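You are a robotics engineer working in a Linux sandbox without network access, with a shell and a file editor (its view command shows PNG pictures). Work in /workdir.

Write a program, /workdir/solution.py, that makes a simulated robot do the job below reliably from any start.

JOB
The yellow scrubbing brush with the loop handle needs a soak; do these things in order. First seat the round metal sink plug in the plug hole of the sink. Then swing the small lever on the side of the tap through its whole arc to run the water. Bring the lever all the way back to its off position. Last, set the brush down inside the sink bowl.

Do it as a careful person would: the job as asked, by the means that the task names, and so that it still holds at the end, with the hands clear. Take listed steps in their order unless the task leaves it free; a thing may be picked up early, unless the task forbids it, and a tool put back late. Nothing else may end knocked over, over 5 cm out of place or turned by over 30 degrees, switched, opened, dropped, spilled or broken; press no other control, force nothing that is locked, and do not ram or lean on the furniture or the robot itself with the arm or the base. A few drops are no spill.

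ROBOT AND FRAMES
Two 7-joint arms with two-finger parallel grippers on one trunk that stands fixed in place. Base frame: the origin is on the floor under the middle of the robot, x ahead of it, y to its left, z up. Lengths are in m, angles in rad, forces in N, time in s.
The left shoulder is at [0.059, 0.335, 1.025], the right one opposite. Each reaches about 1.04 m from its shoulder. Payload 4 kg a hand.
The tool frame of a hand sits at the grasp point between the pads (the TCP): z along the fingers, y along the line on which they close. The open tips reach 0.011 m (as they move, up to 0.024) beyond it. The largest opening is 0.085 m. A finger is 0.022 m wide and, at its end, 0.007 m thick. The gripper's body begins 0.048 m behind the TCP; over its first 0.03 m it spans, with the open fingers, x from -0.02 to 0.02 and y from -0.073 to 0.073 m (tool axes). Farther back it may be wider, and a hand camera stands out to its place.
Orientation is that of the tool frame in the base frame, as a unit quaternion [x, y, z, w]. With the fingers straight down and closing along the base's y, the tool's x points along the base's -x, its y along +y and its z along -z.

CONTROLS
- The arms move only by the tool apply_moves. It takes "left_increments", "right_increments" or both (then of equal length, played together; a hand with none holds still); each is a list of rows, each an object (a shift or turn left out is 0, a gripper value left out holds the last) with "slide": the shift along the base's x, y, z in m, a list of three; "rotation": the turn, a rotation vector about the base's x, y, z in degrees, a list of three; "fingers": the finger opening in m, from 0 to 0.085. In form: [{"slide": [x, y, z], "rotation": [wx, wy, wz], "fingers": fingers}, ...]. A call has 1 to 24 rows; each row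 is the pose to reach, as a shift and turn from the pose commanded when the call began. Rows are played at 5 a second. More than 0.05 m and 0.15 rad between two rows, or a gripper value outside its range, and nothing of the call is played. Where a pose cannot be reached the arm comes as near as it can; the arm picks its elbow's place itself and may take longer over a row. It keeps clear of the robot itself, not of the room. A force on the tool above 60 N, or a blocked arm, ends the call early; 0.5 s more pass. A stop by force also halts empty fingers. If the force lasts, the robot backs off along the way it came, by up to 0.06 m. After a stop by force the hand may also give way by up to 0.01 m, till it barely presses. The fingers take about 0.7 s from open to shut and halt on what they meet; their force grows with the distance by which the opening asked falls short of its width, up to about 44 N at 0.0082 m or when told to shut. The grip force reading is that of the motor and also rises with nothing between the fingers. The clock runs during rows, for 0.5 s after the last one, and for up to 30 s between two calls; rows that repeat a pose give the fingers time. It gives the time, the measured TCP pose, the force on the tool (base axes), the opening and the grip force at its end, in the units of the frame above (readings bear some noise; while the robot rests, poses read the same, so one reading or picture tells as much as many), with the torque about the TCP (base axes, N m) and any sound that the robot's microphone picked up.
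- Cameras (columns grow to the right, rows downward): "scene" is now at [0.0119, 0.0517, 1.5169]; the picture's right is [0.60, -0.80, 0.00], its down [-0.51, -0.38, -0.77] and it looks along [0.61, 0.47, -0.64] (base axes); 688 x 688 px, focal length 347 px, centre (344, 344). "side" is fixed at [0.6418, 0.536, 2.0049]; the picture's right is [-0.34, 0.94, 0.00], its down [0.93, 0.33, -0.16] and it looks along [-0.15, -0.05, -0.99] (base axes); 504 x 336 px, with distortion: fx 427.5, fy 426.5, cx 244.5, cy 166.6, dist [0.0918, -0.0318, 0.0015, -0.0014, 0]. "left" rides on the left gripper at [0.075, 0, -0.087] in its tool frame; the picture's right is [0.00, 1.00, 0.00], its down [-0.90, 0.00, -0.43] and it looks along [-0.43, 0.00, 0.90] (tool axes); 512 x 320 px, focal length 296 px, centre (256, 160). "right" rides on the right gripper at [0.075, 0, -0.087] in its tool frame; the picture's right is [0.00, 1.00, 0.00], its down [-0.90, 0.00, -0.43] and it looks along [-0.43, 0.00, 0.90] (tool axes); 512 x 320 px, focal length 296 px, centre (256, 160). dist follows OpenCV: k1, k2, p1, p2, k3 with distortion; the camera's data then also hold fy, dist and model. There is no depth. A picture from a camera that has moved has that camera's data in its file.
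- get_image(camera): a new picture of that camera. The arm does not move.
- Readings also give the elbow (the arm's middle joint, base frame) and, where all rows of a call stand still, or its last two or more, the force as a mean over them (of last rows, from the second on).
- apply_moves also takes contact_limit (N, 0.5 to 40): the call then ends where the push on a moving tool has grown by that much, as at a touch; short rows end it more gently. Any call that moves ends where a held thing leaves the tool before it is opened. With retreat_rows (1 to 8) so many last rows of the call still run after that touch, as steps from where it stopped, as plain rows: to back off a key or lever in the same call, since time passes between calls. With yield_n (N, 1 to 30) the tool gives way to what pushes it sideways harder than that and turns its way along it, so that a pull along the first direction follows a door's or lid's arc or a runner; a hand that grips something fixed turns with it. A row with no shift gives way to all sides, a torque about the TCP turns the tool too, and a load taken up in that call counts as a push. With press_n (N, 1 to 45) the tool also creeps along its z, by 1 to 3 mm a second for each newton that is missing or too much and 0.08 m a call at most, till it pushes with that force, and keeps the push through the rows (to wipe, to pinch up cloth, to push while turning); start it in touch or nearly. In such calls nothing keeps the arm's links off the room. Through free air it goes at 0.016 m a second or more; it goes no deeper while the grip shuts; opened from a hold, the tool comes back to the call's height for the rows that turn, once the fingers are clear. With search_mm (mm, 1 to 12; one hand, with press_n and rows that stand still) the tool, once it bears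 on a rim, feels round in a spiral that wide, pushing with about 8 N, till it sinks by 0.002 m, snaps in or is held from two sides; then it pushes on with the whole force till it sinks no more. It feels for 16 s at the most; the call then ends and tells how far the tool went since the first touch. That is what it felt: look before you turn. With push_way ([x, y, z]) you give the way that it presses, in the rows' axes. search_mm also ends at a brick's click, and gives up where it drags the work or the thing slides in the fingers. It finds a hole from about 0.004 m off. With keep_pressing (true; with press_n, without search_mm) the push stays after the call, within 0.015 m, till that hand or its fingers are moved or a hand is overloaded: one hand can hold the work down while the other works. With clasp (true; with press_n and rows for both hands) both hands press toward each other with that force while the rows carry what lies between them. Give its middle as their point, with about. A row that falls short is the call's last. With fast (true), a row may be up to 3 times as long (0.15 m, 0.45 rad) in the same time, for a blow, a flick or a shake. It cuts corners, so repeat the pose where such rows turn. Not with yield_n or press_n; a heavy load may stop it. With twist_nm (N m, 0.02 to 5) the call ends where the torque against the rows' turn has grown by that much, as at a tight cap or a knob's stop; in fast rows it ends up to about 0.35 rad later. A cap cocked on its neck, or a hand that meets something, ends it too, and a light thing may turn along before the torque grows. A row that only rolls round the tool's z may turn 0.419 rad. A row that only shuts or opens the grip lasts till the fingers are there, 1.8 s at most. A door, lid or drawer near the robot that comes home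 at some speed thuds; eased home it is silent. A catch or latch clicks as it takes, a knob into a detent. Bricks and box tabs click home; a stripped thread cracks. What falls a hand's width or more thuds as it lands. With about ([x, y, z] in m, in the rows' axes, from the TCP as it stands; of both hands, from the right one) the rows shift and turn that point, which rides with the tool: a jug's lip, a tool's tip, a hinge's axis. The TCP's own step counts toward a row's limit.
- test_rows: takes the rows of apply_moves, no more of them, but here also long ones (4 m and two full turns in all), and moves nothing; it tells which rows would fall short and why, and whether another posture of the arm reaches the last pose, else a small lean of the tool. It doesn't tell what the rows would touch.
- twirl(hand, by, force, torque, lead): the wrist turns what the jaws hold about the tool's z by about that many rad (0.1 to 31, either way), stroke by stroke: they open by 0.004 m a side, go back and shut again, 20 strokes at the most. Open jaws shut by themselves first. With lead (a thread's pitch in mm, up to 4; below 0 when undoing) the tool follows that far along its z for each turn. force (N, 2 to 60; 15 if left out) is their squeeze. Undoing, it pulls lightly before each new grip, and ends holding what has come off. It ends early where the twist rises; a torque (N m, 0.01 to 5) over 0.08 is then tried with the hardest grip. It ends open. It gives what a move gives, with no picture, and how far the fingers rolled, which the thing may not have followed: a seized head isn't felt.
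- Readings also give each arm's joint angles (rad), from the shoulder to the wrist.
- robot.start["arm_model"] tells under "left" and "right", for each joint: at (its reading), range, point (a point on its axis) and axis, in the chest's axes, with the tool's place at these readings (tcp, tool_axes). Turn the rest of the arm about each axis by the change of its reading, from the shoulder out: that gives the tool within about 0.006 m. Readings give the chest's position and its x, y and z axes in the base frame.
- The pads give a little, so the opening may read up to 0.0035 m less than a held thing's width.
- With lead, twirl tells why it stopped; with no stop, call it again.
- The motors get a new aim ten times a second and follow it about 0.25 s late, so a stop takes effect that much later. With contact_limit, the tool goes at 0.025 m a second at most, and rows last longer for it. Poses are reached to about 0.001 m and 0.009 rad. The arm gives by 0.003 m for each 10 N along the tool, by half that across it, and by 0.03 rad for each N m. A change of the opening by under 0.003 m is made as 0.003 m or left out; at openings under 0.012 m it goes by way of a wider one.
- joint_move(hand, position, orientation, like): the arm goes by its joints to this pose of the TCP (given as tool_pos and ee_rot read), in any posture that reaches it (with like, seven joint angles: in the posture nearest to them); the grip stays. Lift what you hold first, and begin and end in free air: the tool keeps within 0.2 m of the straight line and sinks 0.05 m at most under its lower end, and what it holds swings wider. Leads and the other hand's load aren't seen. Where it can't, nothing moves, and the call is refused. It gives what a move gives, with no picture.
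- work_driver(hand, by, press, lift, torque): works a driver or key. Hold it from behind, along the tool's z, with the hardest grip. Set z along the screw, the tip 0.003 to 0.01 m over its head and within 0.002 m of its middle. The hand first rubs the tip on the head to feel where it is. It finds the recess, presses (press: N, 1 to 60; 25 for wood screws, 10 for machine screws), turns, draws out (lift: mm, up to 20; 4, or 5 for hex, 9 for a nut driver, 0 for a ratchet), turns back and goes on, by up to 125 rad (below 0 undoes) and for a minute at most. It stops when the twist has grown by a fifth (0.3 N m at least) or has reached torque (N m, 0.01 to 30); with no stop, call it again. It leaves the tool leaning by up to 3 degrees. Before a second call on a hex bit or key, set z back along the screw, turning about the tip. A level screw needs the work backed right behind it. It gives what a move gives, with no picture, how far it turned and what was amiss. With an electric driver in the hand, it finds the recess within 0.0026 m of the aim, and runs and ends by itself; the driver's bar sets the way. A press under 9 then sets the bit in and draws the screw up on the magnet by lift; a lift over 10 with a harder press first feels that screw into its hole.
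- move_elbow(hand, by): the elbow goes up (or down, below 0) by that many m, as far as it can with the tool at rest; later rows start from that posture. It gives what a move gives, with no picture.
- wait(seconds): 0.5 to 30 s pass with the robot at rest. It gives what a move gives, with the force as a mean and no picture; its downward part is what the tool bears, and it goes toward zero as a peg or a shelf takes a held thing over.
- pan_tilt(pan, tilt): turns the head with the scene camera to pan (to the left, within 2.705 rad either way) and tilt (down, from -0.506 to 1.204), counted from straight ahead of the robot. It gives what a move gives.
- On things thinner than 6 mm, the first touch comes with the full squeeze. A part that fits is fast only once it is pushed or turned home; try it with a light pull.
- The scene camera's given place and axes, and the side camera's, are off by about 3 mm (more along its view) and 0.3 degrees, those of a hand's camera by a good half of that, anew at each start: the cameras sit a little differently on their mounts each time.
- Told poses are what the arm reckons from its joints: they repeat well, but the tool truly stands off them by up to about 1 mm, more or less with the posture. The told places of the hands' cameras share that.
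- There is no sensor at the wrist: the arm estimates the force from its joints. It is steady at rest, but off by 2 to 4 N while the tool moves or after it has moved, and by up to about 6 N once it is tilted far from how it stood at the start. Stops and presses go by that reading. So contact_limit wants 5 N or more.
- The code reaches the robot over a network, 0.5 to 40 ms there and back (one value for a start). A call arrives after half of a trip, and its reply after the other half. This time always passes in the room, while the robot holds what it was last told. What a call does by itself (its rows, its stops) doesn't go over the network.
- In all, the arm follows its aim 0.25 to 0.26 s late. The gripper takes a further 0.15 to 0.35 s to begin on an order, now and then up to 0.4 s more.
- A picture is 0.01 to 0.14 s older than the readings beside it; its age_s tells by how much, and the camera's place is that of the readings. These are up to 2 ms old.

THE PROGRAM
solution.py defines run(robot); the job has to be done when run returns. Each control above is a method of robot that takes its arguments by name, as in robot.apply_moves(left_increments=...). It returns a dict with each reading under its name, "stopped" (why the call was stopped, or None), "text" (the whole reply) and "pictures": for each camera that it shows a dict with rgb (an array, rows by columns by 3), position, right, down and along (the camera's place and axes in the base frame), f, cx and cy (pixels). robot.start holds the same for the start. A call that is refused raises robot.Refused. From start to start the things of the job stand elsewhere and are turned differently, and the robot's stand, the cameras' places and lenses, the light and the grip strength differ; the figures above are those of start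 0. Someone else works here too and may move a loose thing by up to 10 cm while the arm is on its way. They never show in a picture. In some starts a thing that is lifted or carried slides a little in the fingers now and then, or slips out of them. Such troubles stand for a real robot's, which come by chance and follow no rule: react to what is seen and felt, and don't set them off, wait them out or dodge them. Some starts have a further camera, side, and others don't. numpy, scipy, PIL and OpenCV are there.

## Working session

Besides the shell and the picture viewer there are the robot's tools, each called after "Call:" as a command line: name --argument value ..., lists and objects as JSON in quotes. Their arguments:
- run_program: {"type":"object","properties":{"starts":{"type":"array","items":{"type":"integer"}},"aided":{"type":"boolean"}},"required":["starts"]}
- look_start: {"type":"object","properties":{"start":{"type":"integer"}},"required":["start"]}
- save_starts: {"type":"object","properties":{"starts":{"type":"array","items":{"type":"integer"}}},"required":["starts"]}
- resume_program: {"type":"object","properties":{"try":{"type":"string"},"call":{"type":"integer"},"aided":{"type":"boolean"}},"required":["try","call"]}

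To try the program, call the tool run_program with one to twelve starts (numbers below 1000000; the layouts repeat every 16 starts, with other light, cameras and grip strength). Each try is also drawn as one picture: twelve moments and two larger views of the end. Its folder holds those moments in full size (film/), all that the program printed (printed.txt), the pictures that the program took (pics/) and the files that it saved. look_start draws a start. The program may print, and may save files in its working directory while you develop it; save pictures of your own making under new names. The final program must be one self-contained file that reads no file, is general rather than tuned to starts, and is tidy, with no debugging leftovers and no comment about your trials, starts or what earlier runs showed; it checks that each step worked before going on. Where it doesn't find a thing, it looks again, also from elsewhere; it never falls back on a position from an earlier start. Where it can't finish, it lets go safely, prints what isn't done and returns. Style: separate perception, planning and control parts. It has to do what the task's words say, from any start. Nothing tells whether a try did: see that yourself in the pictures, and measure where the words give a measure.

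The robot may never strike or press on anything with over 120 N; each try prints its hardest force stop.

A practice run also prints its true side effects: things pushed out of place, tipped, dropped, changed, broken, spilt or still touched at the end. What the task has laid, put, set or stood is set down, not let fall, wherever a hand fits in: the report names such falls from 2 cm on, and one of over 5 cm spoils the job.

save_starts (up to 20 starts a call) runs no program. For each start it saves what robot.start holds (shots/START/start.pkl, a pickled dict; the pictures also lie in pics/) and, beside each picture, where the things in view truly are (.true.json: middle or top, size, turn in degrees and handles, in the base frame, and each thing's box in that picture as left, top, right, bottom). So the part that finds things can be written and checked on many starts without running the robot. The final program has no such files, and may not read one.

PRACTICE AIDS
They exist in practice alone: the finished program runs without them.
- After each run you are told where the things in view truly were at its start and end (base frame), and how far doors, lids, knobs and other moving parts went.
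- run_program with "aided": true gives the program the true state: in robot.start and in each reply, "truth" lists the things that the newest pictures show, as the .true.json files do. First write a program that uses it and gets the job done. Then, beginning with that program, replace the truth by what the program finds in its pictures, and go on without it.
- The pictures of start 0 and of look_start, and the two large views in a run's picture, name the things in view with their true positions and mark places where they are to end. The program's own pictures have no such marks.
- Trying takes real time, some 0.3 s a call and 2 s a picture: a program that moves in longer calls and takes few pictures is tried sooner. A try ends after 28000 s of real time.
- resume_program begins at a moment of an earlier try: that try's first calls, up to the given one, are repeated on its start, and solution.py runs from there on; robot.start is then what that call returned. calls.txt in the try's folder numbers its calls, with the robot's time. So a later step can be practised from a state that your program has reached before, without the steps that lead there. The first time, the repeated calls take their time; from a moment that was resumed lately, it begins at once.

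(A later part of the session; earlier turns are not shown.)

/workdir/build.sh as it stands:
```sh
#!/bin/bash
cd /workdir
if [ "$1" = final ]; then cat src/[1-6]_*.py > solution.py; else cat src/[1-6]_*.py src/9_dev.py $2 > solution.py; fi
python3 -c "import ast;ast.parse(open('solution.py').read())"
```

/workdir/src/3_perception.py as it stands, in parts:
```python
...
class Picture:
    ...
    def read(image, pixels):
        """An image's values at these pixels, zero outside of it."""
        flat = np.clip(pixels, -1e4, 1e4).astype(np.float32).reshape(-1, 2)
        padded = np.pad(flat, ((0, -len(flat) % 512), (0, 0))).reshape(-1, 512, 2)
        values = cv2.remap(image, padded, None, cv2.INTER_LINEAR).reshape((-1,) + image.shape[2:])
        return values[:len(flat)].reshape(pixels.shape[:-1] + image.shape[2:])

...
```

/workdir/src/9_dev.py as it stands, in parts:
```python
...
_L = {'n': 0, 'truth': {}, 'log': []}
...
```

```bash
cd /workdir && cat src/4_planning.py src/5_control.py
```

```text
# ======================================================================================
# Planning
# ======================================================================================

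STRAIGHT_DOWN = axes_from(-UP, -X)
ROW_SHIFT, ROW_TURN = 0.045, 0.12
GOOD_GAP = 0.03
CARRY_HEIGHT = 0.04
NOTHING = np.zeros((0, 4))

# Turned as it is held: the tool's pose in the frame of the thing, and the opening to come with.
Grasp = namedtuple("Grasp", "hold opening")


def pointing_down(yaw, tilt):
    """Fingers down, the camera on the side opposite to yaw, the fingers leaning towards yaw."""
    return turn(UP, yaw) @ turn(Y, -tilt) @ STRAIGHT_DOWN


def yaw_and_lean(orientation):
    """Split a tool orientation into a turn about the vertical and a lean that follows it."""
    axis = np.cross(-UP, orientation[:, 2])
    lean = unit(axis) * np.arctan2(length(axis), -orientation[2, 2])
    yaw = bearing(-(Rotation.from_rotvec(-lean).as_matrix() @ orientation)[:, 0])
    return yaw, turn(UP, -yaw) @ lean


def straight(start, goal, spacing=ROW_SHIFT):
    """Rows along a line, turning the short way."""
    shift, swing = goal.p - start.p, rotation_vector(goal.R @ start.R.T)
    count = int(max(1, np.ceil(length(shift) / spacing), np.ceil(length(swing) / ROW_TURN)))
    return [Pose(start.p + shift * share, Rotation.from_rotvec(swing * share).as_matrix() @ start.R)
            for share in np.arange(1, count + 1) / count]


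def lever_pose(tap, angle, orientation):
    return Pose(tap.at(turn(X, angle) @ LEVER_GRIP), orientation)


def lever_angle(tap, point):
    _, y, z = tap.local(point)
    return np.arctan2(-y, z)


class Planner:
    """Chooses grasps, places and routes that the arm can reach and that keep it off the kitchen."""

    def __init__(self, shoulder):
        self.shoulder = shoulder
        self.sink = self.tap = None
        self.spout = NOTHING
        self.things = {}

    def set_sink(self, sink, tap, spout_angle):
        self.sink, self.tap = sink, tap
        axis = polyline(np.vstack([[0, 0, -0.05], SPOUT_AXIS]), 0.02)[0]
        self.spout = placed(np.column_stack([axis, np.full(len(axis), 0.016)]),
                            Pose(tap.p, tap.R @ turn(UP, spout_angle)))

    def posture(self, pose):
        """With the elbow up: its place, the wrist's, the last joint's angle, and the ease (below 0: too near a limit)."""
        wrist = pose.backed(WRIST_TO_TCP).p
        span, out = length(wrist - self.shoulder), unit(wrist - self.shoulder)
        above = unit(UP - out * out[2])
        along = min(UPPER_ARM, (UPPER_ARM ** 2 - FOREARM ** 2 + span ** 2) / (2 * span))
        elbow = self.shoulder + along * out + np.sqrt(UPPER_ARM ** 2 - along ** 2) * above
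        forearm, (_, y, z) = unit(wrist - elbow), pose.R.T
        hinge = unit(np.cross(forearm, z))
        bend = np.arccos(np.clip(forearm @ z, -1, 1))
        twist = np.arccos(np.clip(np.cross(above, out) @ hinge, -1, 1))
        roll = np.arctan2(np.cross(hinge, y) @ z, hinge @ y) % (2 * np.pi) - np.pi
        ease = min((0.71 - span) * 10, (span - 0.28) * 10, 1.9 - bend, 2 * (bend - 0.25), 2.3 - twist, 2.85 - abs(roll))
        return elbow, wrist, roll, ease

    def gap(self, spheres):
        """The least distance from these spheres to the worktop, the bowl, the wall, the tap and the known things."""
        local = self.sink.local(spheres[:, :3])
        beside = np.maximum(bowl_margin(local), WORKTOP_FRONT - local[:, 1])
        over = local[:, 2] - BOWL_DEPTH - 0.003
        worktop = np.where((beside > 0) & (over > 0), np.hypot(beside, over), np.maximum(beside, over))
        fixed = np.minimum(np.minimum(worktop, local[:, 2]), WALL - local[:, 1])
        others = np.vstack([self.spout, *self.things.values()])
        loose = (length(spheres[:, None, :3] - others[:, :3]) - others[:, 3]).min(1)
        return (np.minimum(fixed, loose) - spheres[:, 3]).min()

    def rate(self, poses, body):
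        """The least gap and the least ease over some poses of the tool."""
        gap = ease = np.inf
        for pose in poses:
            elbow, wrist, _, here = self.posture(pose)
            gap = min(gap, self.gap(np.vstack([placed(body, pose), arm_body(self.shoulder, elbow, wrist)])))
            ease = min(ease, here)
        return gap, ease

    def merit(self, poses, body):
        """Up to 2 for poses with room to spare and far from the arm's limits; below 0 for impossible ones."""
        gap, ease = self.rate(poses, body)
        if gap < 0.004 or ease < 0:
            return min(gap - 0.004, ease)
        return min(gap / 0.045, 1) + min(ease / 0.45, 1)

    @staticmethod
    def working_body(opening, load=NOTHING):
        """The hand at work: its fingertips, and what they hold, are meant to come close to things."""
        body = hand_body(opening)
        body[:, 3] -= np.interp(body[:, 2], [-0.06, 0.01], [0, 0.028])
        return np.vstack([body, load - [0, 0, 0, 0.015]])

    def sweep(self, start, goal, spacing):
        """Rows along a line, turning the way that keeps the last joint off its stop and a held thing level."""
        (yaw0, lean0), (yaw1, lean1) = yaw_and_lean(start.R), yaw_and_lean(goal.R)
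        around = (bearing(goal.p - self.shoulder) - bearing(start.p - self.shoulder) + np.pi) % (2 * np.pi) - np.pi
        expected = around - (self.posture(goal)[2] - self.posture(start)[2])
        swing = expected + (yaw1 - yaw0 - expected + np.pi) % (2 * np.pi) - np.pi
        count = int(max(1, np.ceil(length(goal.p - start.p) / spacing),
                        np.ceil((abs(swing) + length(lean1 - lean0)) / ROW_TURN)))
        return [Pose(start.p + (goal.p - start.p) * share, turn(UP, yaw0 + swing * share)
                     @ Rotation.from_rotvec(lean0 + (lean1 - lean0) * share).as_matrix() @ STRAIGHT_DOWN)
                for share in np.arange(1, count + 1) / count]

    def route(self, start, goal, body, spacing=ROW_SHIFT):
        """Rows from one pose to another: direct if that is clear, else higher up and farther from the wall."""
        gap_wanted, ease_wanted = np.minimum(self.rate([start, goal], body), (GOOD_GAP, 0.05)) - [0.004, 0.05]
        top = max(start.p[2], goal.p[2])
        detours = [[]]
        for rise, pull in sorted(itertools.product((0, 0.04, 0.09, 0.15, 0.22), (0, 0.05, 0.11, 0.18)), key=sum):
            first, last = (pose.shifted((top + rise - pose.p[2]) * UP) for pose in (start, goal))
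            back = -pull * self.sink.R[:, 1]
            detours += [[first, last.shifted(back)], [first.shifted(back), last],
                        [first.shifted(back), last.shifted(back)]] if pull else [[first, last]]
        fallback = (0.0, None)
        for detour in detours:
            stops = [start] + detour + [goal]
            rows = [row for a, b in zip(stops, stops[1:]) if length(a.p - b.p) + np.abs(a.R - b.R).max() > 1e-6
                    for row in self.sweep(a, b, spacing)] or [goal]
            gap, ease = self.rate(rows, body)
            if gap >= gap_wanted and ease >= ease_wanted:
                return rows
            if gap > fallback[0] and ease > ease_wanted - 0.15:
                fallback = (gap, rows)
        if fallback[1] is None:
            raise Trouble("no clear route")
        return fallback[1]

    def best(self, options, poses_of, body, what):
        """The option of most merit among pairs of a cost and an option."""
        top, choice = 0, None
        for cost, option in sorted(options, key=lambda pair: pair[0]):
            if 12 - cost <= top:
                break
            merit = self.merit(poses_of(option), body)
            if merit > 0 and 10 + merit - cost > top:
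                top, choice = 10 + merit - cost, option
        if choice is None:
            raise Trouble(f"the hand cannot reach {what}")
        return choice

    def view(self, target, distance, wanted_yaw=None):
        """A pose from which the hand's camera looks down on a point."""
        outward = bearing(target - self.shoulder)
        wanted_yaw = outward - rad(30) if wanted_yaw is None else wanted_yaw
        options = [(abs(swing) / 2 + abs(tilt - rad(15)) + 3 * abs(extra),
                    Pose(target, pointing_down(wanted_yaw + swing, tilt)).backed(distance + extra))
                   for swing in rad(np.arange(-180, 180, 15)) for tilt in rad([-25, -10, 5, 15, 25, 35, 45])
                   for extra in (0, 0.06)]
        return self.best(options, lambda pose: [pose], hand_body(0.085), "a place to look from")

    def plug_grasp(self, plug):
        """By the knob, leaning about the line on which the fingers close."""
        wanted = bearing(plug.p - self.shoulder) - rad(35)
        options = []
        for swing, tilt in itertools.product(rad(np.arange(-180, 180, 15)), rad([15, 22, 8, 0, -8, -15, -22])):
            tool = Pose(plug.at(KNOB), pointing_down(wanted + swing, tilt)).backed(0.0155)
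            options.append((abs(swing) / 3 + 2 * abs(tilt - rad(15)), tool))
        tool = self.best(options, lambda pose: [pose, pose.backed(0.05), pose.backed(0.11), pose.shifted(0.05 * UP)],
                         self.working_body(0.045), "the plug")
        return Grasp(plug.inverse().times(tool), 0.045)

    def brush_grasp(self, brush):
        """By the handle's bar; a brush on its side by the upper edge of its plate and bristles."""
        standing = brush.R[2, 2] > 0.7
        upper = np.sign(brush.R[2, 1])
        point, inward = (BRUSH_GRIP, -UP) if standing else (np.array([0, 0.02 * upper, 0.0185]), -upper * Y)
        rolls = rad(np.arange(-32, 33, 8)) if standing else rad([-10, 0, 10])
        options = []
        for pitch, roll, nose in itertools.product(rad(np.arange(-40, 41, 8)), rolls, (1, -1)):
            orientation = turn(X, roll) @ turn(Y if standing else UP, pitch) @ axes_from(inward, nose * X)
            hold = Pose(point, orientation).backed(0.006 if standing else 0.012)
            options.append((0.6 * abs(pitch) + 1.3 * abs(roll), hold))

        def poses_of(hold):
            tool = brush.times(hold)
            return [tool, tool.backed(0.06), tool.backed(0.13), tool.shifted(0.05 * UP)]

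        opening = 0.06 if standing else 0.07
        return Grasp(self.best(options, poses_of, self.working_body(opening), "the brush"), opening)

    def plug_seat(self, hold):
        """The plug's pose in the hole, turned so that the arm keeps away from the spout and the rim."""
        hand_yaw, _ = yaw_and_lean(hold.R)
        wanted = bearing(self.sink.R[:, 1]) - rad(25) - hand_yaw
        options = [(abs(swing) / 2, Pose(self.sink.p, turn(UP, wanted + swing)))
                   for swing in rad(np.arange(-180, 180, 10))]

        def poses_of(seat):
            tool = seat.times(hold)
            return [tool, tool.backed(0.07), self.over_hole(tool.R)]

        return self.best(options, poses_of, self.working_body(0.045), "the plug hole")

    def over_hole(self, orientation):
        """The pose from which the camera sees the hole past a plug in the hand."""
        return Pose(self.sink.p - orientation @ [0.044, 0, 0.14], orientation)

    def brush_place(self, hold, roll):
        """The brush's pose on the bowl's floor, clear of the plug and the walls, with room for the hand."""
        options = []
        for x, y, yaw in grid(np.arange(-0.15, 0.151, 0.0375), np.arange(-0.13, 0.08, 0.035), rad(np.arange(0, 360, 15))):
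            brush = resting_brush(*self.sink.at([x, y, 0])[:2], yaw + bearing(self.sink.R[:, 0]), roll, self.sink.p[2])
            local = self.sink.local(brush.at(BRUSH_CORNERS))
            spine = self.sink.local(brush.at(BRUSH_BODY[:, :3]))
            free = min(bowl_margin(local).min(), length(spine[:, :2]).min() - 0.018 - PLUG_RADIUS)
            if free > 0.018:
                options.append((max(0, 0.045 - free) * 25, brush))

        def poses_of(brush):
            tool = brush.times(hold)
            return [tool, tool.backed(0.08), tool.shifted(0.12 * UP)]

        return self.best(options, poses_of, self.working_body(0.06), "a free place in the bowl")

    def lever_fork(self):
        """The orientation in which the parted fingers straddle the lever from its free side, camera on top."""
        mid_arc = self.tap.R @ turn(X, rad(20)) @ UP
        options = []
        for swing, dip in itertools.product(rad(np.arange(22, 63, 4)), rad(np.arange(12, 41, 4))):
            z = self.tap.R @ [-np.cos(swing) * np.cos(dip), np.sin(swing) * np.cos(dip), -np.sin(dip)]
            options.append((2 * abs(swing - rad(38)) + 2 * abs(dip - rad(24)), axes_from(z, mid_arc)))

        def poses_of(orientation):
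            poses = [lever_pose(self.tap, angle, orientation) for angle in rad([-6, 20, 45])]
            return poses + [pose.backed(0.08) for pose in poses]

        return self.best(options, poses_of, self.working_body(0.045), "the lever")

    def lane(self, tool, thing):
        """On the worktop far from the bowl: a first stop along the free strip near the front edge, else None."""
        x, y, _ = self.sink.local(thing.p)
        far = abs(x) - BOWL_HALF_WIDTH - 0.2
        if far < 0.03:
            return None
        inward = np.clip(y, WORKTOP_FRONT + 0.1, WORKTOP_FRONT + 0.155) - y
        return tool.shifted(self.sink.R @ [-np.sign(x) * min(far, 0.2), inward, 0])


# ======================================================================================
# Control
# ======================================================================================

ARM_STIFFNESS = 1700
HELD_OPENING = 0.011


class Slipped(Trouble):
    """What the hand held has left it."""


class Link:
    """The robot, with its newest readings."""

    def __init__(self, robot):
        self.robot, self.readings = robot, dict(robot.start)

    def call(self, name, **arguments):
        try:
            reply = getattr(self.robot, name)(**arguments)
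        except self.robot.Refused as refusal:
            raise Trouble(f"{name} was refused: {refusal}") from None
        self.readings.update(reply)
        return reply


class Arm:
    """One arm. Rows count from the commanded pose, so that is kept here as aim."""

    def __init__(self, link, side):
        self.link, self.side = link, side
        chest = Pose(np.array(link.readings["chest position"]), np.array(link.readings["chest axes"]).T)
        self.shoulder = chest.at(link.readings["arm_model"][side]["point"][1])
        self.aim = self.pose
        self.holding = False

    def reading(self, name):
        return np.array(self.link.readings[f"{self.side}_{name}"], float)

    @property
    def pose(self):
        return Pose(self.reading("tool_pos"), Rotation.from_quat(self.reading("ee_rot")).as_matrix())

    @property
    def opening(self):
        return float(self.reading("opening"))

    @property
    def force(self):
        return self.reading("force")

    def body(self):
        pose = self.pose
        return np.vstack([placed(hand_body(self.opening), pose),
                          arm_body(self.shoulder, self.reading("elbow"), pose.backed(WRIST_TO_TCP).p)])

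    def play(self, poses, fingers=None, touch=None):
        """Go through the poses. Tells whether a touch of that many newtons ended it early."""
        calls = -(-len(poses) // 24)
        for part in np.array_split(np.arange(len(poses)), calls):
            path = [self.aim] + [poses[i] for i in part]
            rows = [{"slide": (pose.p - self.aim.p).tolist(),
                     "rotation": np.degrees(rotation_vector(pose.R @ self.aim.R.T)).tolist()} for pose in path[1:]]
            if fingers is not None:
                rows[0]["fingers"] = float(fingers)
            limits = {"contact_limit": float(touch)} if touch else {}
            stopped = self.link.call("apply_moves", **{f"{self.side}_increments": rows}, **limits)["stopped"]
            touched = bool(stopped and touch and "as was asked" in stopped)
            self.aim = self._reached(path) if touched else self.pose if stopped else path[-1]
            if self.holding and self.opening < HELD_OPENING or self.holding and stopped and "left the" in stopped:
                self.holding = False
                raise Slipped("it slipped out of the fingers")
            if touched:
                return True
            if stopped:
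                raise Trouble(stopped)
        return False

    def _reached(self, path):
        rows = [row for a, b in zip(path, path[1:]) for row in straight(a, b, 0.0002)]
        return min(rows, key=lambda row: length(row.p - self.pose.p))

    def follow(self, poses, fingers=None, within=0.003):
        """Go through free air, and make sure of having arrived."""
        self.play(poses, fingers)
        goal = poses[-1]
        for _ in range(2):
            if length(goal.p - self.pose.p) <= within and length(rotation_vector(goal.R @ self.pose.R.T)) < 0.025:
                return
            if length(goal.p - self.pose.p) > 0.04:
                break
            self.aim = self.pose
            self.play(straight(self.aim, goal, 0.02))
        if length(goal.p - self.pose.p) > 0.006:
            self.aim = self.pose
            raise Trouble("the arm fell short of a pose")

    def move(self, goal, fingers=None, spacing=ROW_SHIFT, within=0.003):
        self.follow(straight(self.aim, goal, spacing), fingers, within)

    def feel(self, goal, force, spacing):
        """Go towards a pose till something is touched. Tells whether it was."""
        return self.play(straight(self.aim, goal, spacing), touch=force)

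    def nudge(self, shift, spacing=0.002):
        """Shift the aim while in touch with something, where the tool need not follow."""
        self.play(straight(self.aim, self.aim.shifted(shift), spacing))

    def press_down(self, force):
        """From a touch: push down with this force, then ease off again."""
        start, at_rest = self.aim, self.force[2]
        while (missing := force - (self.force[2] - at_rest)) > 2 and start.p[2] - self.aim.p[2] < 0.042:
            self.nudge(-np.clip(missing / ARM_STIFFNESS, 0.002, 0.014) * UP)
        self.nudge((self.pose.p[2] - self.aim.p[2]) * UP, 0.005)

    def resists_pull(self):
        """Whether what the hand holds stays put under a light pull upwards."""
        height = self.pose.p[2]
        self.nudge(0.0035 * UP)
        risen = self.pose.p[2] - height
        self.nudge(-0.0035 * UP)
        return risen < 0.0016

    def grip(self):
        self.play([self.aim], fingers=0)
        self.holding = self.opening >= HELD_OPENING

    def release(self, opening):
        self.holding = False
        self.play([self.aim], fingers=opening)

    def swing_aside(self, angle):
        """Swing about the shoulder, drawn in and high up."""
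        out = (self.aim.p - self.shoulder) * [1, 1, 0]
        height = max(self.aim.p[2], self.shoulder[2] + 0.2)
        count = int(np.ceil(abs(angle) / ROW_TURN))
        rows = []
        for share in np.arange(1, count + 1) / count:
            swing = turn(UP, angle * share)
            place = self.shoulder + swing @ (out + share * (0.33 * unit(out) - out))
            place[2] = self.aim.p[2] + share * (height - self.aim.p[2])
            rows += straight(rows[-1] if rows else self.aim, Pose(place, swing @ self.aim.R))
        self.follow(rows, within=0.01)


class Eyes:
    """Takes pictures with the head's camera and the working hand's."""

    def __init__(self, link, arm, other_arm):
        self.link, self.arm, self.other_arm = link, arm, other_arm
        self.first_gaze = self.gaze = tuple(link.readings["head pan, tilt"])

    def hand(self, hidden=NOTHING):
        shot = self.link.call("get_image", camera=self.arm.side)["pictures"][self.arm.side]
        return Picture(shot, np.vstack([placed(finger_body(self.arm.opening), self.arm.pose), hidden]))

    def head(self, pan=0.0, tilt=0.0):
        gaze = (self.first_gaze[0] + pan, float(np.clip(self.first_gaze[1] + tilt, -0.5, 1.2)))
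        if gaze != self.gaze:
            self.link.call("pan_tilt", pan=gaze[0], tilt=gaze[1])
            self.link.call("wait", seconds=0.5)
            self.gaze = gaze
        shot = self.link.call("get_image", camera="scene")["pictures"]["scene"]
        return Picture(shot, np.vstack([self.arm.body(), self.other_arm.body()]))
```

```bash
cd /workdir && cat src/6_job.py src/9_dev.py; cat tmp/dev.py
```

```text
# ======================================================================================
# The job
# ======================================================================================

# What differs between the plug and the brush when they are looked for and picked up.
Kind = namedtuple("Kind", "name body mark find sure plan_grasp look_distance widths")
PLUG = Kind("plug", PLUG_BODY, KNOB, find_plugs, 0.3, Planner.plug_grasp, 0.11, (0.014, 0.026))
BRUSH = Kind("brush", BRUSH_BODY, BRUSH_GRIP, find_brushes, 0.5, Planner.brush_grasp, 0.14, (0.016, 0.05))

ATTEMPTS = 6
SEATING_FORCE = 42
FORK_OPEN, FORK_NARROW = 0.045, 0.026
LEAST_ARC, OFF_TOLERANCE = rad(30), rad(2.5)


class Job:
    def __init__(self, robot):
        self.link = Link(robot)
        self.arm, self.other_arm = Arm(self.link, "left"), Arm(self.link, "right")
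        self.eyes = Eyes(self.link, self.arm, self.other_arm)
        self.planner = Planner(self.arm.shoulder)
        self.seen_at = {}
        self.load = NOTHING

    # ---- getting about

    def go(self, goal, fingers=None, within=0.003):
        opening = max(self.arm.opening, fingers or 0)
        body = self.planner.working_body(opening, self.load if self.arm.holding else NOTHING)
        rows = self.planner.route(self.arm.aim, goal, body, 0.03 if self.arm.holding else ROW_SHIFT)
        self.arm.follow(rows, fingers, within)

    def look_down_on(self, target, distance):
        self.go(self.planner.view(target, distance), fingers=0.085)
        return self.eyes.hand()

    def step_aside(self):
        """Take the hand out of the head camera's view of the sink and the worktop."""
        outward = bearing(self.planner.sink.p - self.arm.shoulder) + rad(30)
        place = self.arm.shoulder + 0.33 * heading(outward) + 0.2 * UP
        self.go(Pose(place, pointing_down(outward - rad(40), 0)), fingers=0.085, within=0.01)

    # ---- finding things

    def survey(self):
        """Clear the view, then find the sink and its tap: roughly by the head's camera, finely by the hand's."""
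        self.other_arm.swing_aside(rad(-50))
        self.arm.swing_aside(rad(60))
        for pan, tilt in ((0, 0), (0.3, 0.1), (-0.35, 0.1), (0.8, 0), (-0.8, 0)):
            overview = self.eyes.head(pan, tilt)
            sink, match = find_sink(overview)
            if match > 0.3 and self.measure_sink(sink, overview):
                self.note_things(overview)
                return
        raise Trouble("the sink was not found")

    def measure_sink(self, rough, overview):
        tap = Pose(rough.at(TAP_ON_SINK), rough.R)
        spout_angle, _ = find_spout([overview], tap)
        self.planner.set_sink(rough, tap, spout_angle)
        pictures = []
        for place, swing in (([-0.06, -0.17, 0.42], -20), ([0.12, -0.15, 0.36], -5)):
            self.go(Pose(rough.at(place), pointing_down(bearing(rough.R[:, 1]) + rad(swing - 15), rad(15))))
            pictures.append(self.eyes.hand())
        sink, match = refine_sink(pictures, rough)
        self.planner.set_sink(sink, Pose(sink.at(TAP_ON_SINK), sink.R), spout_angle)
        return match > 0.3

    def note(self, kind, pose):
        self.seen_at[kind.name] = pose
        self.planner.things[kind.name] = placed(kind.body, pose)

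    def note_things(self, picture):
        for kind in (PLUG, BRUSH):
            pose = self.pick_out(kind, picture)
            if pose is not None:
                self.note(kind, pose)

    def pick_out(self, kind, picture):
        fits = kind.find(picture, self.planner.sink)
        return fits[0][0] if fits and fits[0][1] > kind.sure else None

    def search(self, kind, last_known):
        """Look where a thing last was, then over everything from the head, then place by place with the hand."""
        sink = self.planner.sink
        if last_known is not None:
            pose = self.pick_out(kind, self.look_down_on(last_known, 0.2))
            if pose is not None:
                return pose
        self.step_aside()
        for pan, tilt in ((0, 0), (-0.35, 0.1)):
            for guess, match in kind.find(self.eyes.head(pan, tilt), sink)[:2]:
                if match > 0.6 * kind.sure:
                    pose = self.try_view(kind, guess.p)
                    if pose is not None:
                        return pose
            self.step_aside()
        spots = [[x, y, 0] for x in (-0.1, 0.1) for y in (-0.11, 0.05)]
        spots += [[x, y, BOWL_DEPTH] for x in (0.33, 0.53, 0.73, -0.36) for y in (-0.24, -0.08, 0.1)]
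        for spot in spots:
            pose = self.try_view(kind, sink.at(spot))
            if pose is not None:
                return pose
        raise Trouble(f"the {kind.name} was not found")

    def try_view(self, kind, target):
        try:
            view = self.planner.view(target, 0.22)
        except Trouble:
            return None
        self.go(view, fingers=0.085)
        return self.pick_out(kind, self.eyes.hand())

    # ---- picking up

    def pick_up(self, kind):
        """Take a thing and lift it. Gives the tool's pose in the thing's frame."""
        pose, last_known = self.seen_at.pop(kind.name, None), self.seen_at.pop("lost", None)
        for _ in range(2 * ATTEMPTS):
            self.planner.things.pop(kind.name, None)
            if pose is None:
                pose = self.search(kind, last_known)
            last_known = pose.p
            grasp = kind.plan_grasp(self.planner, pose)
            pose, arrived = self.approach(kind, pose, grasp)
            if not arrived:
                continue
            self.arm.grip()
            if kind.widths[0] < self.arm.opening < kind.widths[1]:
                hold = pose.inverse().times(self.arm.pose)
                self.load = placed(kind.body, hold.inverse())
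                self.arm.move(self.arm.aim.shifted(CARRY_HEIGHT * UP), spacing=0.015)
                return hold
            self.arm.release(grasp.opening)
            self.arm.move(self.arm.aim.backed(0.06))
            pose = None
        raise Trouble(f"the {kind.name} could not be picked up")

    def approach(self, kind, pose, grasp):
        """Bring the open fingers around a thing, looking at it anew on the way. Gives its pose and whether they are there."""
        tool = pose.times(grasp.hold)
        self.planner.things[kind.name] = placed(kind.body, pose)
        self.go(tool.backed(kind.look_distance), fingers=0.085)
        self.planner.things.pop(kind.name)
        for distance, tolerance in ((0.055, 0.035), (0.0, 0.008)):
            expected, pose = pose, self.pick_out(kind, self.eyes.hand())
            if pose is None:
                return None, False
            pose = self.aligned(kind, pose, expected)
            if length(pose.at(kind.mark) - expected.at(kind.mark)) > tolerance \
                    or length(rotation_vector(pose.R @ expected.R.T)) > 10 * tolerance:
                return pose, False
            tool = pose.times(grasp.hold)
            self.arm.move(tool.backed(0.055), fingers=grasp.opening, within=0.0015)
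        touched = self.arm.feel(tool, 8, 0.005)
        if not touched and self.still_there(kind, pose):
            return pose, True
        self.arm.move(self.arm.aim.backed(0.06))
        return None, False

    @staticmethod
    def aligned(kind, pose, expected):
        """The brush looks much alike from both ends: keep to the end that was planned for."""
        if kind is BRUSH and pose.R[:, 0] @ expected.R[:, 0] < 0 and pose.R[2, 2] > 0.7:
            return Pose(pose.p, pose.R @ turn(UP, np.pi))
        return pose

    def still_there(self, kind, pose):
        picture = self.eyes.hand()
        if kind is BRUSH:
            return brush_match(picture, pose) > 0.55
        found, match = track_plug([picture], pose)
        return match > 0.25 and length((found.p - pose.p)[:2]) < 0.005

    def carry(self, hold, goal):
        stop = self.planner.lane(self.arm.aim, self.arm.aim.times(hold.inverse()))
        if stop is not None:
            self.go(stop)
        self.go(goal)

    def attempt(self, kind, step):
        """Repeat a step with a loose thing till it has worked; what slipped away is looked for where it fell."""
        for _ in range(ATTEMPTS):
            try:
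                if step():
                    return
            except Slipped:
                print(f"The {kind.name} slipped out of the fingers; looking for it.")
                under = self.planner.sink.local(self.arm.pose.p)
                under[2] = 0 if bowl_margin(under) > 0 else BOWL_DEPTH
                self.seen_at["lost"] = self.planner.sink.at(under)
                self.arm.move(self.arm.aim.backed(0.04))
        raise Trouble(f"the {kind.name} would not stay where it belongs")

    # ---- the plug

    def seat_plug(self):
        self.attempt(PLUG, self.try_plug)

    def try_plug(self):
        hold = self.pick_up(PLUG)
        tool = self.planner.plug_seat(hold).times(hold)
        self.carry(hold, self.planner.over_hole(tool.R))
        picture = self.eyes.hand()
        hold = self.plug_in_hand(picture, hold)
        hole, match = find_drain([picture], self.planner.sink)
        hole = hole.p if match > 0.3 else self.planner.sink.p
        for height in (0.04, 0.012):
            held = self.arm.pose.times(hold.inverse())
            self.arm.move(self.arm.pose.shifted(hole + height * UP - held.p), spacing=0.02, within=0.001)
            hold = self.plug_in_hand(self.eyes.hand(), hold)
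        held = self.arm.pose.times(hold.inverse())
        self.arm.nudge((hole - held.p) * [1, 1, 0])
        if not self.arm.feel(self.arm.aim.shifted(-0.03 * UP), 6, 0.0015):
            raise Trouble("the plug met no seat")
        self.arm.press_down(SEATING_FORCE)
        fast = self.arm.resists_pull()
        self.arm.press_down(SEATING_FORCE)
        self.arm.release(0.045)
        self.arm.move(self.arm.aim.backed(0.06), spacing=0.02)
        plug = self.plug_at_hole(hole)
        print(f"Plug pressed in; it {'holds' if fast else 'does not hold'} against a light pull.")
        if plug is not None:
            self.note(PLUG, plug)
        return fast and plug is not None and length((plug.p - hole)[:2]) < 0.004

    def plug_in_hand(self, picture, hold):
        plug, match = track_plug([picture], self.arm.pose.times(hold.inverse()))
        return plug.inverse().times(self.arm.pose) if match > 0.25 else hold

    def plug_at_hole(self, hole):
        plug, match = track_plug([self.eyes.hand()], Pose(hole, np.eye(3)), 0.015)
        return plug if match > 0.25 else None

    # ---- the lever

    def run_water(self):
        fork = self.planner.lever_fork()
        angle = self.measure_tap(fork)
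        try:
            for _ in range(3):
                self.throw_lever(fork, angle, 1)
                angle = self.read_lever(fork, lever_angle(self.planner.tap, self.arm.pose.p))
                if angle > LEAST_ARC:
                    print(f"Lever swung to its stop at {np.degrees(angle):.0f} degrees.")
                    return
            raise Trouble("the lever did not go through its arc")
        finally:
            self.shut_lever(fork, angle)

    def shut_lever(self, fork, angle):
        for _ in range(3):
            self.throw_lever(fork, angle, -1)
            angle = self.read_lever(fork, 0.0)
            if angle < OFF_TOLERANCE:
                print(f"Lever back at {np.degrees(angle):.0f} degrees.")
                return
        raise Trouble("the lever is not back at its off position")

    def measure_tap(self, fork):
        """Find the tap from two sides. Gives the lever's angle."""
        near = lever_pose(self.planner.tap, 0, fork)
        pictures = []
        for view in (near.backed(0.16).shifted(-0.1 * near.R[:, 0] * 0 - 0.1 * self.planner.tap.R[:, 1]), near.backed(0.08)):
            self.go(view, fingers=0.085)
            pictures.append(self.eyes.hand())
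        tap, match = find_tap(pictures, self.planner.tap)
        if match < 0.25:
            raise Trouble("the tap was not found")
        self.planner.tap = tap
        return find_lever(pictures, tap)[0]

    def read_lever(self, fork, about):
        self.arm.move(lever_pose(self.planner.tap, about, fork).backed(0.08), fingers=FORK_OPEN)
        return find_lever([self.eyes.hand()], self.planner.tap)[0]

    def throw_lever(self, fork, angle, way):
        """Take the lever between the fingers, without squeezing it, and lead it to its stop; then draw off."""
        tap = self.planner.tap
        around = lever_pose(tap, angle, fork)
        self.arm.move(around.backed(0.05), fingers=FORK_OPEN)
        if self.arm.feel(around, 10, 0.005):
            self.arm.move(around.backed(0.05))
            return
        self.arm.release(FORK_NARROW)
        reached = angle
        for force in (14, 20, 26, 33, 40):
            start = lever_angle(tap, self.arm.aim.p)
            end = rad(85) if way > 0 else rad(-30)
            arc = [lever_pose(tap, a, fork) for a in np.arange(start, end, way * rad(1.5))[1:]]
            if not arc or not self.arm.play(arc, touch=force):
                break
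            before, reached = reached, lever_angle(tap, self.arm.pose.p)
            far_enough = reached > LEAST_ARC if way > 0 else reached < 0
            if far_enough and force > 14 and abs(reached - before) < rad(2.5):
                break
        eased = lever_pose(tap, lever_angle(tap, self.arm.pose.p) - way * rad(5), fork)
        self.arm.play(straight(self.arm.aim, eased, 0.005))
        self.arm.release(FORK_OPEN)
        self.arm.move(eased.backed(0.06), spacing=0.02)

    # ---- the brush

    def place_brush(self):
        self.attempt(BRUSH, self.try_brush)

    def try_brush(self):
        hold = self.pick_up(BRUSH)
        held = self.arm.pose.times(hold.inverse())
        roll = 0 if held.R[2, 2] > 0.7 else row_of(held)[5]
        hold = self.brush_in_hand(hold)
        place = self.planner.brush_place(hold, roll)
        self.carry(hold, place.times(hold).shifted(0.05 * UP))
        hold = self.brush_in_hand(hold)
        self.arm.move(place.times(hold).shifted(0.02 * UP), spacing=0.015)
        if not self.arm.feel(self.arm.aim.shifted(-0.045 * UP), 6, 0.002):
            raise Trouble("the brush met no floor")
        self.arm.release(min(0.085, self.arm.opening + 0.03))
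        self.arm.move(self.arm.aim.backed(0.06), spacing=0.02)
        brush = self.pick_out(BRUSH, self.eyes.hand())
        if brush is None:
            brush = self.search(BRUSH, place.p)
        self.note(BRUSH, brush)
        local = self.planner.sink.local(brush.at(BRUSH_MIDDLE))
        return bowl_margin(local) > 0 and local[2] < BOWL_DEPTH / 2

    def brush_in_hand(self, hold):
        brush, match = track_brush([self.eyes.hand()], self.arm.pose.times(hold.inverse()))
        if match > 0.6:
            hold = brush.inverse().times(self.arm.pose)
            self.load = placed(BRUSH_BODY, hold.inverse())
        return hold

    # ---- the end

    def let_go(self):
        """Set down whatever is still held, and take the hand clear of everything."""
        if self.arm.holding:
            try:
                self.arm.feel(self.arm.aim.shifted(-0.3 * UP), 6, 0.004)
            except Trouble:
                pass
            self.arm.release(min(0.085, self.arm.opening + 0.03))
            self.arm.move(self.arm.aim.backed(0.06), spacing=0.02)
        if self.planner.sink is not None:
            self.step_aside()


def run(robot):
    job = Job(robot)
    steps = [("find the sink", job.survey), ("seat the plug", job.seat_plug),
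             ("run the water and shut it off", job.run_water), ("set the brush in the bowl", job.place_brush)]
    try:
        while steps:
            steps[0][1]()
            steps.pop(0)
        print("The job is done.")
    except Trouble as trouble:
        print(f"Not done: {', '.join(name for name, _ in steps)} ({trouble}).")
    try:
        job.let_go()
    except Trouble as trouble:
        print(f"The hand could not be drawn back ({trouble}).")


# ---- DEV ONLY
import json as _json, time as _time, sys as _sys
_L = {'n': 0, 'truth': {}, 'log': []}
_call = Link.call
def _r(v, k=1): return np.round(np.array(v, float), k).tolist()
def _dcall(self, name, **a):
    r = _call(self, name, **a); _L['n'] += 1
    _L['truth'] = {t['name']: t for t in r.get('truth') or []} or _L['truth']
    fr = _sys._getframe(1); names = []
    while fr and len(names) < 5: names.append(fr.f_code.co_name); fr = fr.f_back
    who = '<'.join(n for n in names[1:] if n not in ('follow', 'move', 'run', 'attempt', '<module>'))
    if name == 'get_image':
        _L['log'].append(dict(cam=a['camera'], who=who, t=r['time'], opening=r['left_opening'], pos=r['left_tool_pos'], rot=r['left_ee_rot'], elbow=r['left_elbow'], rpos=r['right_tool_pos'], rrot=r['right_ee_rot'], relbow=r['right_elbow'], truth=r.get('truth')))
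        _json.dump(_L['log'], open('log.json', 'w'))
        print(f"  [{_L['n']}] pic {len(_L['log'])} {a['camera']} {who}")
    else:
        X_ = [l for l in r['text'].split('\n') if not l.startswith(('left_', 'right_', 'chest', 'head', 'time', 'left j', 'right j', 'stopped in'))]
        print(f"  [{_L['n']}] t{r['time']} {who} {r['left_tool_pos']} F{r['left_force']} op{r['left_opening']} q{_r(r['left_joint angles'])} e{r['left_elbow'][2]}", ('STOP ' + r['stopped'][:130]) if r['stopped'] else '', ('TEXT ' + str(X_)) if X_ else '')
    return r
Link.call = _dcall
def _wrap(name, key=None):
    f = globals()[name]
    def g(*a, **k):
        t = _time.process_time(); out = f(*a, **k); o = out
        if isinstance(o, list): print('   ', name, 'others', [round(float(x[1]), 2) for x in o[1:5]], end=''); o = o[0] if o else (None, 0)
        T = _L['truth'].get(key); e = ''
        if isinstance(o[0], Pose):
            row = row_of(o[0]); d = f'{_r(row[:3], 4)} ypr{_r(np.degrees(row[3:]))}'
            if T:
                c = o[0].at({'plug': [0, 0, .0135], 'scrubbing brush': [0, 0, .042]}.get(key, [0, 0, 0]))
                e = f"ERR {_r((c - T.get('centre', T.get('top'))) * 1000)} yaw {T.get('yaw')} tilt {T.get('tilt')}"
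        else:
            d = None if o[0] is None else round(float(np.degrees(o[0])), 1); e = f"true {T.get('now')}" if T else ''
        print(f'    = {name} {d} m={float(o[1]):.2f} {e} ({_time.process_time() - t:.1f}s)')
        return out
    globals()[name] = g
for _n, _k in dict(find_sink='kitchen sink plug hole', refine_sink='kitchen sink plug hole', find_drain='kitchen sink plug hole', find_tap=None, find_spout='tap spout', find_lever='tap lever', find_plugs='plug', track_plug='plug', find_brushes='scrubbing brush', track_brush='scrubbing brush').items(): _wrap(_n, _k)
PLUG = PLUG._replace(find=find_plugs); BRUSH = BRUSH._replace(find=find_brushes)
import sys,glob,json,pickle,time,os
import numpy as np
from PIL import Image
_src=''.join(open(f).read() for f in sorted(glob.glob('/workdir/src/[1-6]_*.py')))
exec(compile(_src,'solution','exec'))
def shot(p):
    d=json.load(open(p.replace('.png','.json'))); d['rgb']=np.array(Image.open(p).convert('RGB')); return d
def tool_of(d):
    C=np.column_stack([d['right'],d['down'],d['along']]); M=np.column_stack([[0,1,0],[-.903,0,-.43],[-.43,0,.903]])
    R=Rotation.from_matrix(C@M.T).as_matrix(); return Pose(np.array(d['position'])-R@HAND_CAMERA,R)
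def hand_pic(p,opening=.085):
    d=shot(p); return Picture(d,placed(finger_body(opening),tool_of(d)))
def truth(s):
    T={}
    for f in sorted(glob.glob(f'/workdir/shots/{s%16}/pics/*.true.json')):
        for t in json.load(open(f))['things']: T[t['name']]=t
    return T
def true_sink(s): return Pose(np.array(truth(s)['kitchen sink plug hole']['top']),turn(UP,rad(-45)))
def draw(pic,items,k=2,crop=None,dim=True):
    im=pic.rgb.copy()
    if dim: im[pic.seen==0]=im[pic.seen==0]//2+np.array([0,0,90],'u1')
    x0,y0,x1,y1=crop or (0,0,im.shape[1],im.shape[0])
    im=cv2.warpAffine(im,np.array([[k,0,(-x0+.5)*k-.5],[0,k,(-y0+.5)*k-.5]],float),(int((x1-x0)*k),int((y1-y0)*k)),flags=cv2.INTER_CUBIC)
    for o,pose,col in items:
        P=pose.at(o.points); P=P+o.radii[:,None]*unit(np.cross(o.tangents@pose.R.T,P-pic.camera.p))
        for q in (pic.project(P)-[x0,y0]+.5)*k: cv2.circle(im,(int(q[0]),int(q[1])),1,col,-1)
    return im
def around(pic,P,half):
    q=pic.project(P).astype(int); return (q[0]-half,q[1]-half,q[0]+half,q[1]+half)
def sheet(ims,cols,name='/workdir/tmp/a.png'):
    w=max(i.shape[1] for i in ims);h=max(i.shape[0] for i in ims)
    M=np.zeros((h*((len(ims)+cols-1)//cols),w*cols,3),'u1')
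    for k,i in enumerate(ims): M[k//cols*h:k//cols*h+i.shape[0],k%cols*w:k%cols*w+i.shape[1]]=i
    Image.fromarray(M).save(name)
def mm(v): return np.round(np.array(v)*1000,1)
```

```bash
cd /workdir && ./build.sh && echo ok
```

```text
ok
```

Call:
run_program --starts '[0]' --aided true

```text
start 0: the program crashed; ended at 6 s after 3 calls; force stops 0; side effects: none; picture: runs/006_start0/film.png
truly, at the start (base frame, m): plug middle [0.561, 0.433, 0.923], turned -93.0 degrees; kitchen sink plug hole top [0.398, 0.766, 0.74], turned -45.0 degrees; tap lever middle [0.585, 0.869, 0.982], turned to -0.0 degrees (shut 0.0, open 40.0); scrubbing brush middle [0.68, 0.12, 0.952], turned -15.0 degrees; sink bowl inside top [0.377, 0.745, 0.74], turned -45.0 degrees; tap spout middle [0.51, 0.84, 1.182], turned to 20.0 degrees (shut 0.0, open 60.0); sponge middle [0.669, 0.298, 0.926]
truly, at the end (base frame, m): plug middle [0.561, 0.433, 0.923], turned -93.0 degrees; kitchen sink plug hole top [0.398, 0.766, 0.74], turned -45.0 degrees; tap lever middle [0.585, 0.869, 0.982], turned to -0.0 degrees (shut 0.0, open 40.0); scrubbing brush middle [0.68, 0.12, 0.952], turned -15.0 degrees; sink bowl inside top [0.377, 0.745, 0.74], turned -45.0 degrees; pump valve middle [0.364, -0.673, 0.99], turned to -0.0 degrees (shut 0.0, open 90.0); tap spout middle [0.51, 0.84, 1.182], turned to 20.0 degrees (shut 0.0, open 60.0)
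truly, parts that move: tap lever turns from 0 (shut) to 40 (open) degrees: -0 at the start, -0 to -0 on the way, -0 at the end; tap spout turns from 0 (shut) to 60 (open) degrees: 20 at the start, 20 to 20 on the way, 20 at the end; pump valve turns from 0 (shut) to 90 (open) degrees: -0 at the start, -0 to -0 on the way, -0 at the end
  [1] t3.9 swing_aside<survey [0.3589, 0.4542, 1.1574] F[-0.5, 2.3, 0.9] op0.0853 q[-0.2, 0.0, 0.2, 1.5, -0.0, 1.6, -2.7] e1.4449  
  [2] t6.3 swing_aside<survey [0.1061, 0.6615, 1.225] F[-0.8, -0.3, 0.9] op0.0853 q[-0.7, 0.1, 0.8, 1.2, -0.1, 1.9, -2.7] e1.444  
Traceback (most recent call last):
  File "solution.py", line 1350, in run
    steps[0][1]()
    ~~~~~~~~~~~^^
  File "solution.py", line 1045, in survey
    overview = self.eyes.head(pan, tilt)
  File "solution.py", line 992, in head
    shot = self.link.call("get_image", camera="scene")["pictures"]["scene"]
           ~~~~~~~~~~~~~~^^^^^^^^^^^^^^^^^^^^^^^^^^^^^
  File "solution.py", line 1373, in _dcall
    _L['log'].append(dict(cam=a['camera'], who=who, t=r['time'], opening=r['left_opening'], pos=r['left_tool_pos'], rot=r['left_ee_rot'], elbow=r['left_elbow'], rpos=r['right_tool_pos'], rrot=r['right_ee_rot'], relbow=r['right_elbow'], truth=r.get('truth')))
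                                                      ~^^^^^^^^
KeyError: 'time'
```

```bash
cd /workdir && python3 - <<'E'
s=open('src/9_dev.py').read()
s=s.replace("    if name == 'get_image':\n","    if name == 'get_image':\n        r0, r = r, self.readings\n")
s=s.replace("""        print(f"  [{_L['n']}] pic {len(_L['log'])} {a['camera']} {who}")\n""","""        print(f"  [{_L['n']}] pic {len(_L['log'])} {a['camera']} {who}"); r = r0\n""")
open('src/9_dev.py','w').write(s)
E
./build.sh && echo ok
```

```text
ok
```

Call:
run_program --starts '[0]' --aided true

```text
start 0: the program ran to its end; ended at 174 s after 117 calls; force stops 0; side effects: none; picture: runs/007_start0/film.png
truly, at the start (base frame, m): plug middle [0.561, 0.433, 0.923], turned -93.0 degrees; kitchen sink plug hole top [0.398, 0.766, 0.74], turned -45.0 degrees; tap lever middle [0.585, 0.869, 0.982], turned to -0.0 degrees (shut 0.0, open 40.0); scrubbing brush middle [0.68, 0.12, 0.952], turned -15.0 degrees; sink bowl inside top [0.377, 0.745, 0.74], turned -45.0 degrees; tap spout middle [0.51, 0.84, 1.182], turned to 20.0 degrees (shut 0.0, open 60.0); sponge middle [0.669, 0.298, 0.926]
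truly, at the end (base frame, m): plug middle [0.402, 0.767, 0.753], turned -64.0 degrees; kitchen sink plug hole top [0.398, 0.766, 0.74], turned -45.0 degrees; tap lever middle [0.585, 0.869, 0.982], turned to 0.0 degrees (shut 0.0, open 40.0); scrubbing brush middle [0.385, 0.641, 0.782], turned 151.0 degrees; sink bowl inside top [0.377, 0.745, 0.74], turned -45.0 degrees; pump valve middle [0.364, -0.673, 0.99], turned to -0.0 degrees (shut 0.0, open 90.0); tap spout middle [0.51, 0.84, 1.182], turned to 20.0 degrees (shut 0.0, open 60.0)
truly, parts that move: tap lever turns from 0 (shut) to 40 (open) degrees: -0 at the start, -0 to 40 on the way, 0 at the end; tap spout turns from 0 (shut) to 60 (open) degrees: 20 at the start, 20 to 20 on the way, 20 at the end; top drawer slides from 0 (shut) to 475 (open) mm: 0 at the start, 0 to 0 on the way, 0 at the end; right kitchen window bolt slides from 0 (shut) to 26 (open) mm: -0 at the start, -0 to -0 on the way, -0 at the end; left kitchen window bolt slides from 0 (shut) to 26 (open) mm: -0 at the start, -0 to -0 on the way, -0 at the end; second drawer slides from 0 (shut) to 475 (open) mm: 0 at the start, 0 to 0 on the way, 0 at the end; right sink cupboard door turns from 0 (shut) to 94 (open) degrees: 0 at the start, 0 to 0 on the way, 0 at the end; pump valve turns from 0 (shut) to 90 (open) degrees: -0 at the start, -0 to -0 on the way, -0 at the end
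ushes [0.6817, 0.1195, 0.9074] ypr[-14.8, 0.0, 0.0] m=0.73 ERR [1.7, -0.5, -2.6] yaw -15.0 tilt 0 (0.7s)
  [102] t149.5 approach<pick_up [0.6599, 0.1253, 1.0381] F[-0.5, 1.9, -0.3] op0.0605 q[0.1, 0.7, -0.5, 1.1, 0.4, 1.2, -0.3] e1.3599  
  [103] t152.2 feel<approach<pick_up<try_brush [0.674, 0.1212, 0.985] F[0.8, 1.0, -0.1] op0.0605 q[0.1, 0.7, -0.5, 1.1, 0.5, 1.1, -0.4] e1.342  
  [104] pic 24 left still_there<approach<pick_up<try_brush
  [105] t153.8 grip<pick_up<try_brush [0.674, 0.1211, 0.986] F[0.2, 0.7, 0.1] op0.0257 q[0.1, 0.7, -0.5, 1.1, 0.5, 1.1, -0.4] e1.3429  
  [106] t154.8 pick_up<try_brush [0.6734, 0.1208, 1.026] F[0.8, 1.0, -0.7] op0.0257 q[0.1, 0.7, -0.5, 1.0, 0.4, 1.2, -0.3] e1.3491  
  [107] pic 25 left brush_in_hand<try_brush<place_brush
    = track_brush [0.6827, 0.1173, 0.9444] ypr[-12.7, -0.0, 1.0] m=0.82 ERR [3.5, -2.4, -5.6] yaw -15.0 tilt 0 (0.2s)
  [108] t157.1 go<carry<try_brush [0.5396, 0.2698, 1.026] F[-0.3, -1.2, -0.6] op0.0257 q[-0.4, 0.3, -0.7, 1.7, 0.2, 1.0, -0.1] e1.425  
  [109] t160.6 go<carry<try_brush [0.4456, 0.4985, 1.0258] F[0.1, 0.3, -1.8] op0.0257 q[-0.4, 0.2, -0.2, 1.7, 0.3, 1.2, -1.5] e1.435  
  [110] t164.1 go<carry<try_brush [0.3888, 0.6355, 0.868] F[1.7, 1.3, -0.1] op0.0257 q[-0.5, 0.6, 0.1, 1.7, 0.3, 1.0, -2.2] e1.3721  
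  [111] pic 26 left brush_in_hand<try_brush<place_brush
    = track_brush [0.3807, 0.6394, 0.7907] ypr[148.0, -0.0, 4.5] m=0.87 ERR [-2.6, 3.2, -1.5] yaw 148.0 tilt 1 (0.2s)
  [112] t165.4 try_brush [0.3872, 0.6335, 0.8332] F[1.0, 1.6, -0.4] op0.0257 q[-0.5, 0.6, 0.1, 1.8, 0.3, 0.8, -2.3] e1.366  
  [113] t168.1 feel<try_brush<place_brush [0.3876, 0.6337, 0.8183] F[0.5, 0.6, 1.5] op0.0257 q[-0.5, 0.7, 0.1, 1.8, 0.3, 0.8, -2.3] e1.3581 STOP stopped in row 11 (left hand): the force on the tool changed by as much as was asked; the commanded pose now lies on the row's lin 
  [114] t169.2 release<try_brush<place_brush [0.3876, 0.6337, 0.8183] F[0.4, 0.5, 1.3] op0.0555 q[-0.5, 0.7, 0.1, 1.8, 0.3, 0.8, -2.3] e1.3581  
  [115] t170.3 try_brush [0.3986, 0.6202, 0.8759] F[0.7, 0.9, -0.3] op0.0555 q[-0.4, 0.6, 0.1, 1.7, 0.3, 0.9, -2.3] e1.3809  
  [116] pic 27 left try_brush<place_brush
    find_brushes others [0.78, 0.75, 0.75, 0.73]    = find_brushes [0.3824, 0.6419, 0.7374] ypr[150.5, 0.0, 0.0] m=0.85 ERR [-2.6, 0.9, -2.6] yaw 151.0 tilt 0 (0.6s)
The job is done.
  [117] t174.0 go<step_aside<let_go [0.1051, 0.6613, 1.2254] F[1.2, 1.0, -0.5] op0.0853 q[-0.9, 0.1, 0.6, 1.2, -0.0, 1.9, -2.4] e1.444
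```

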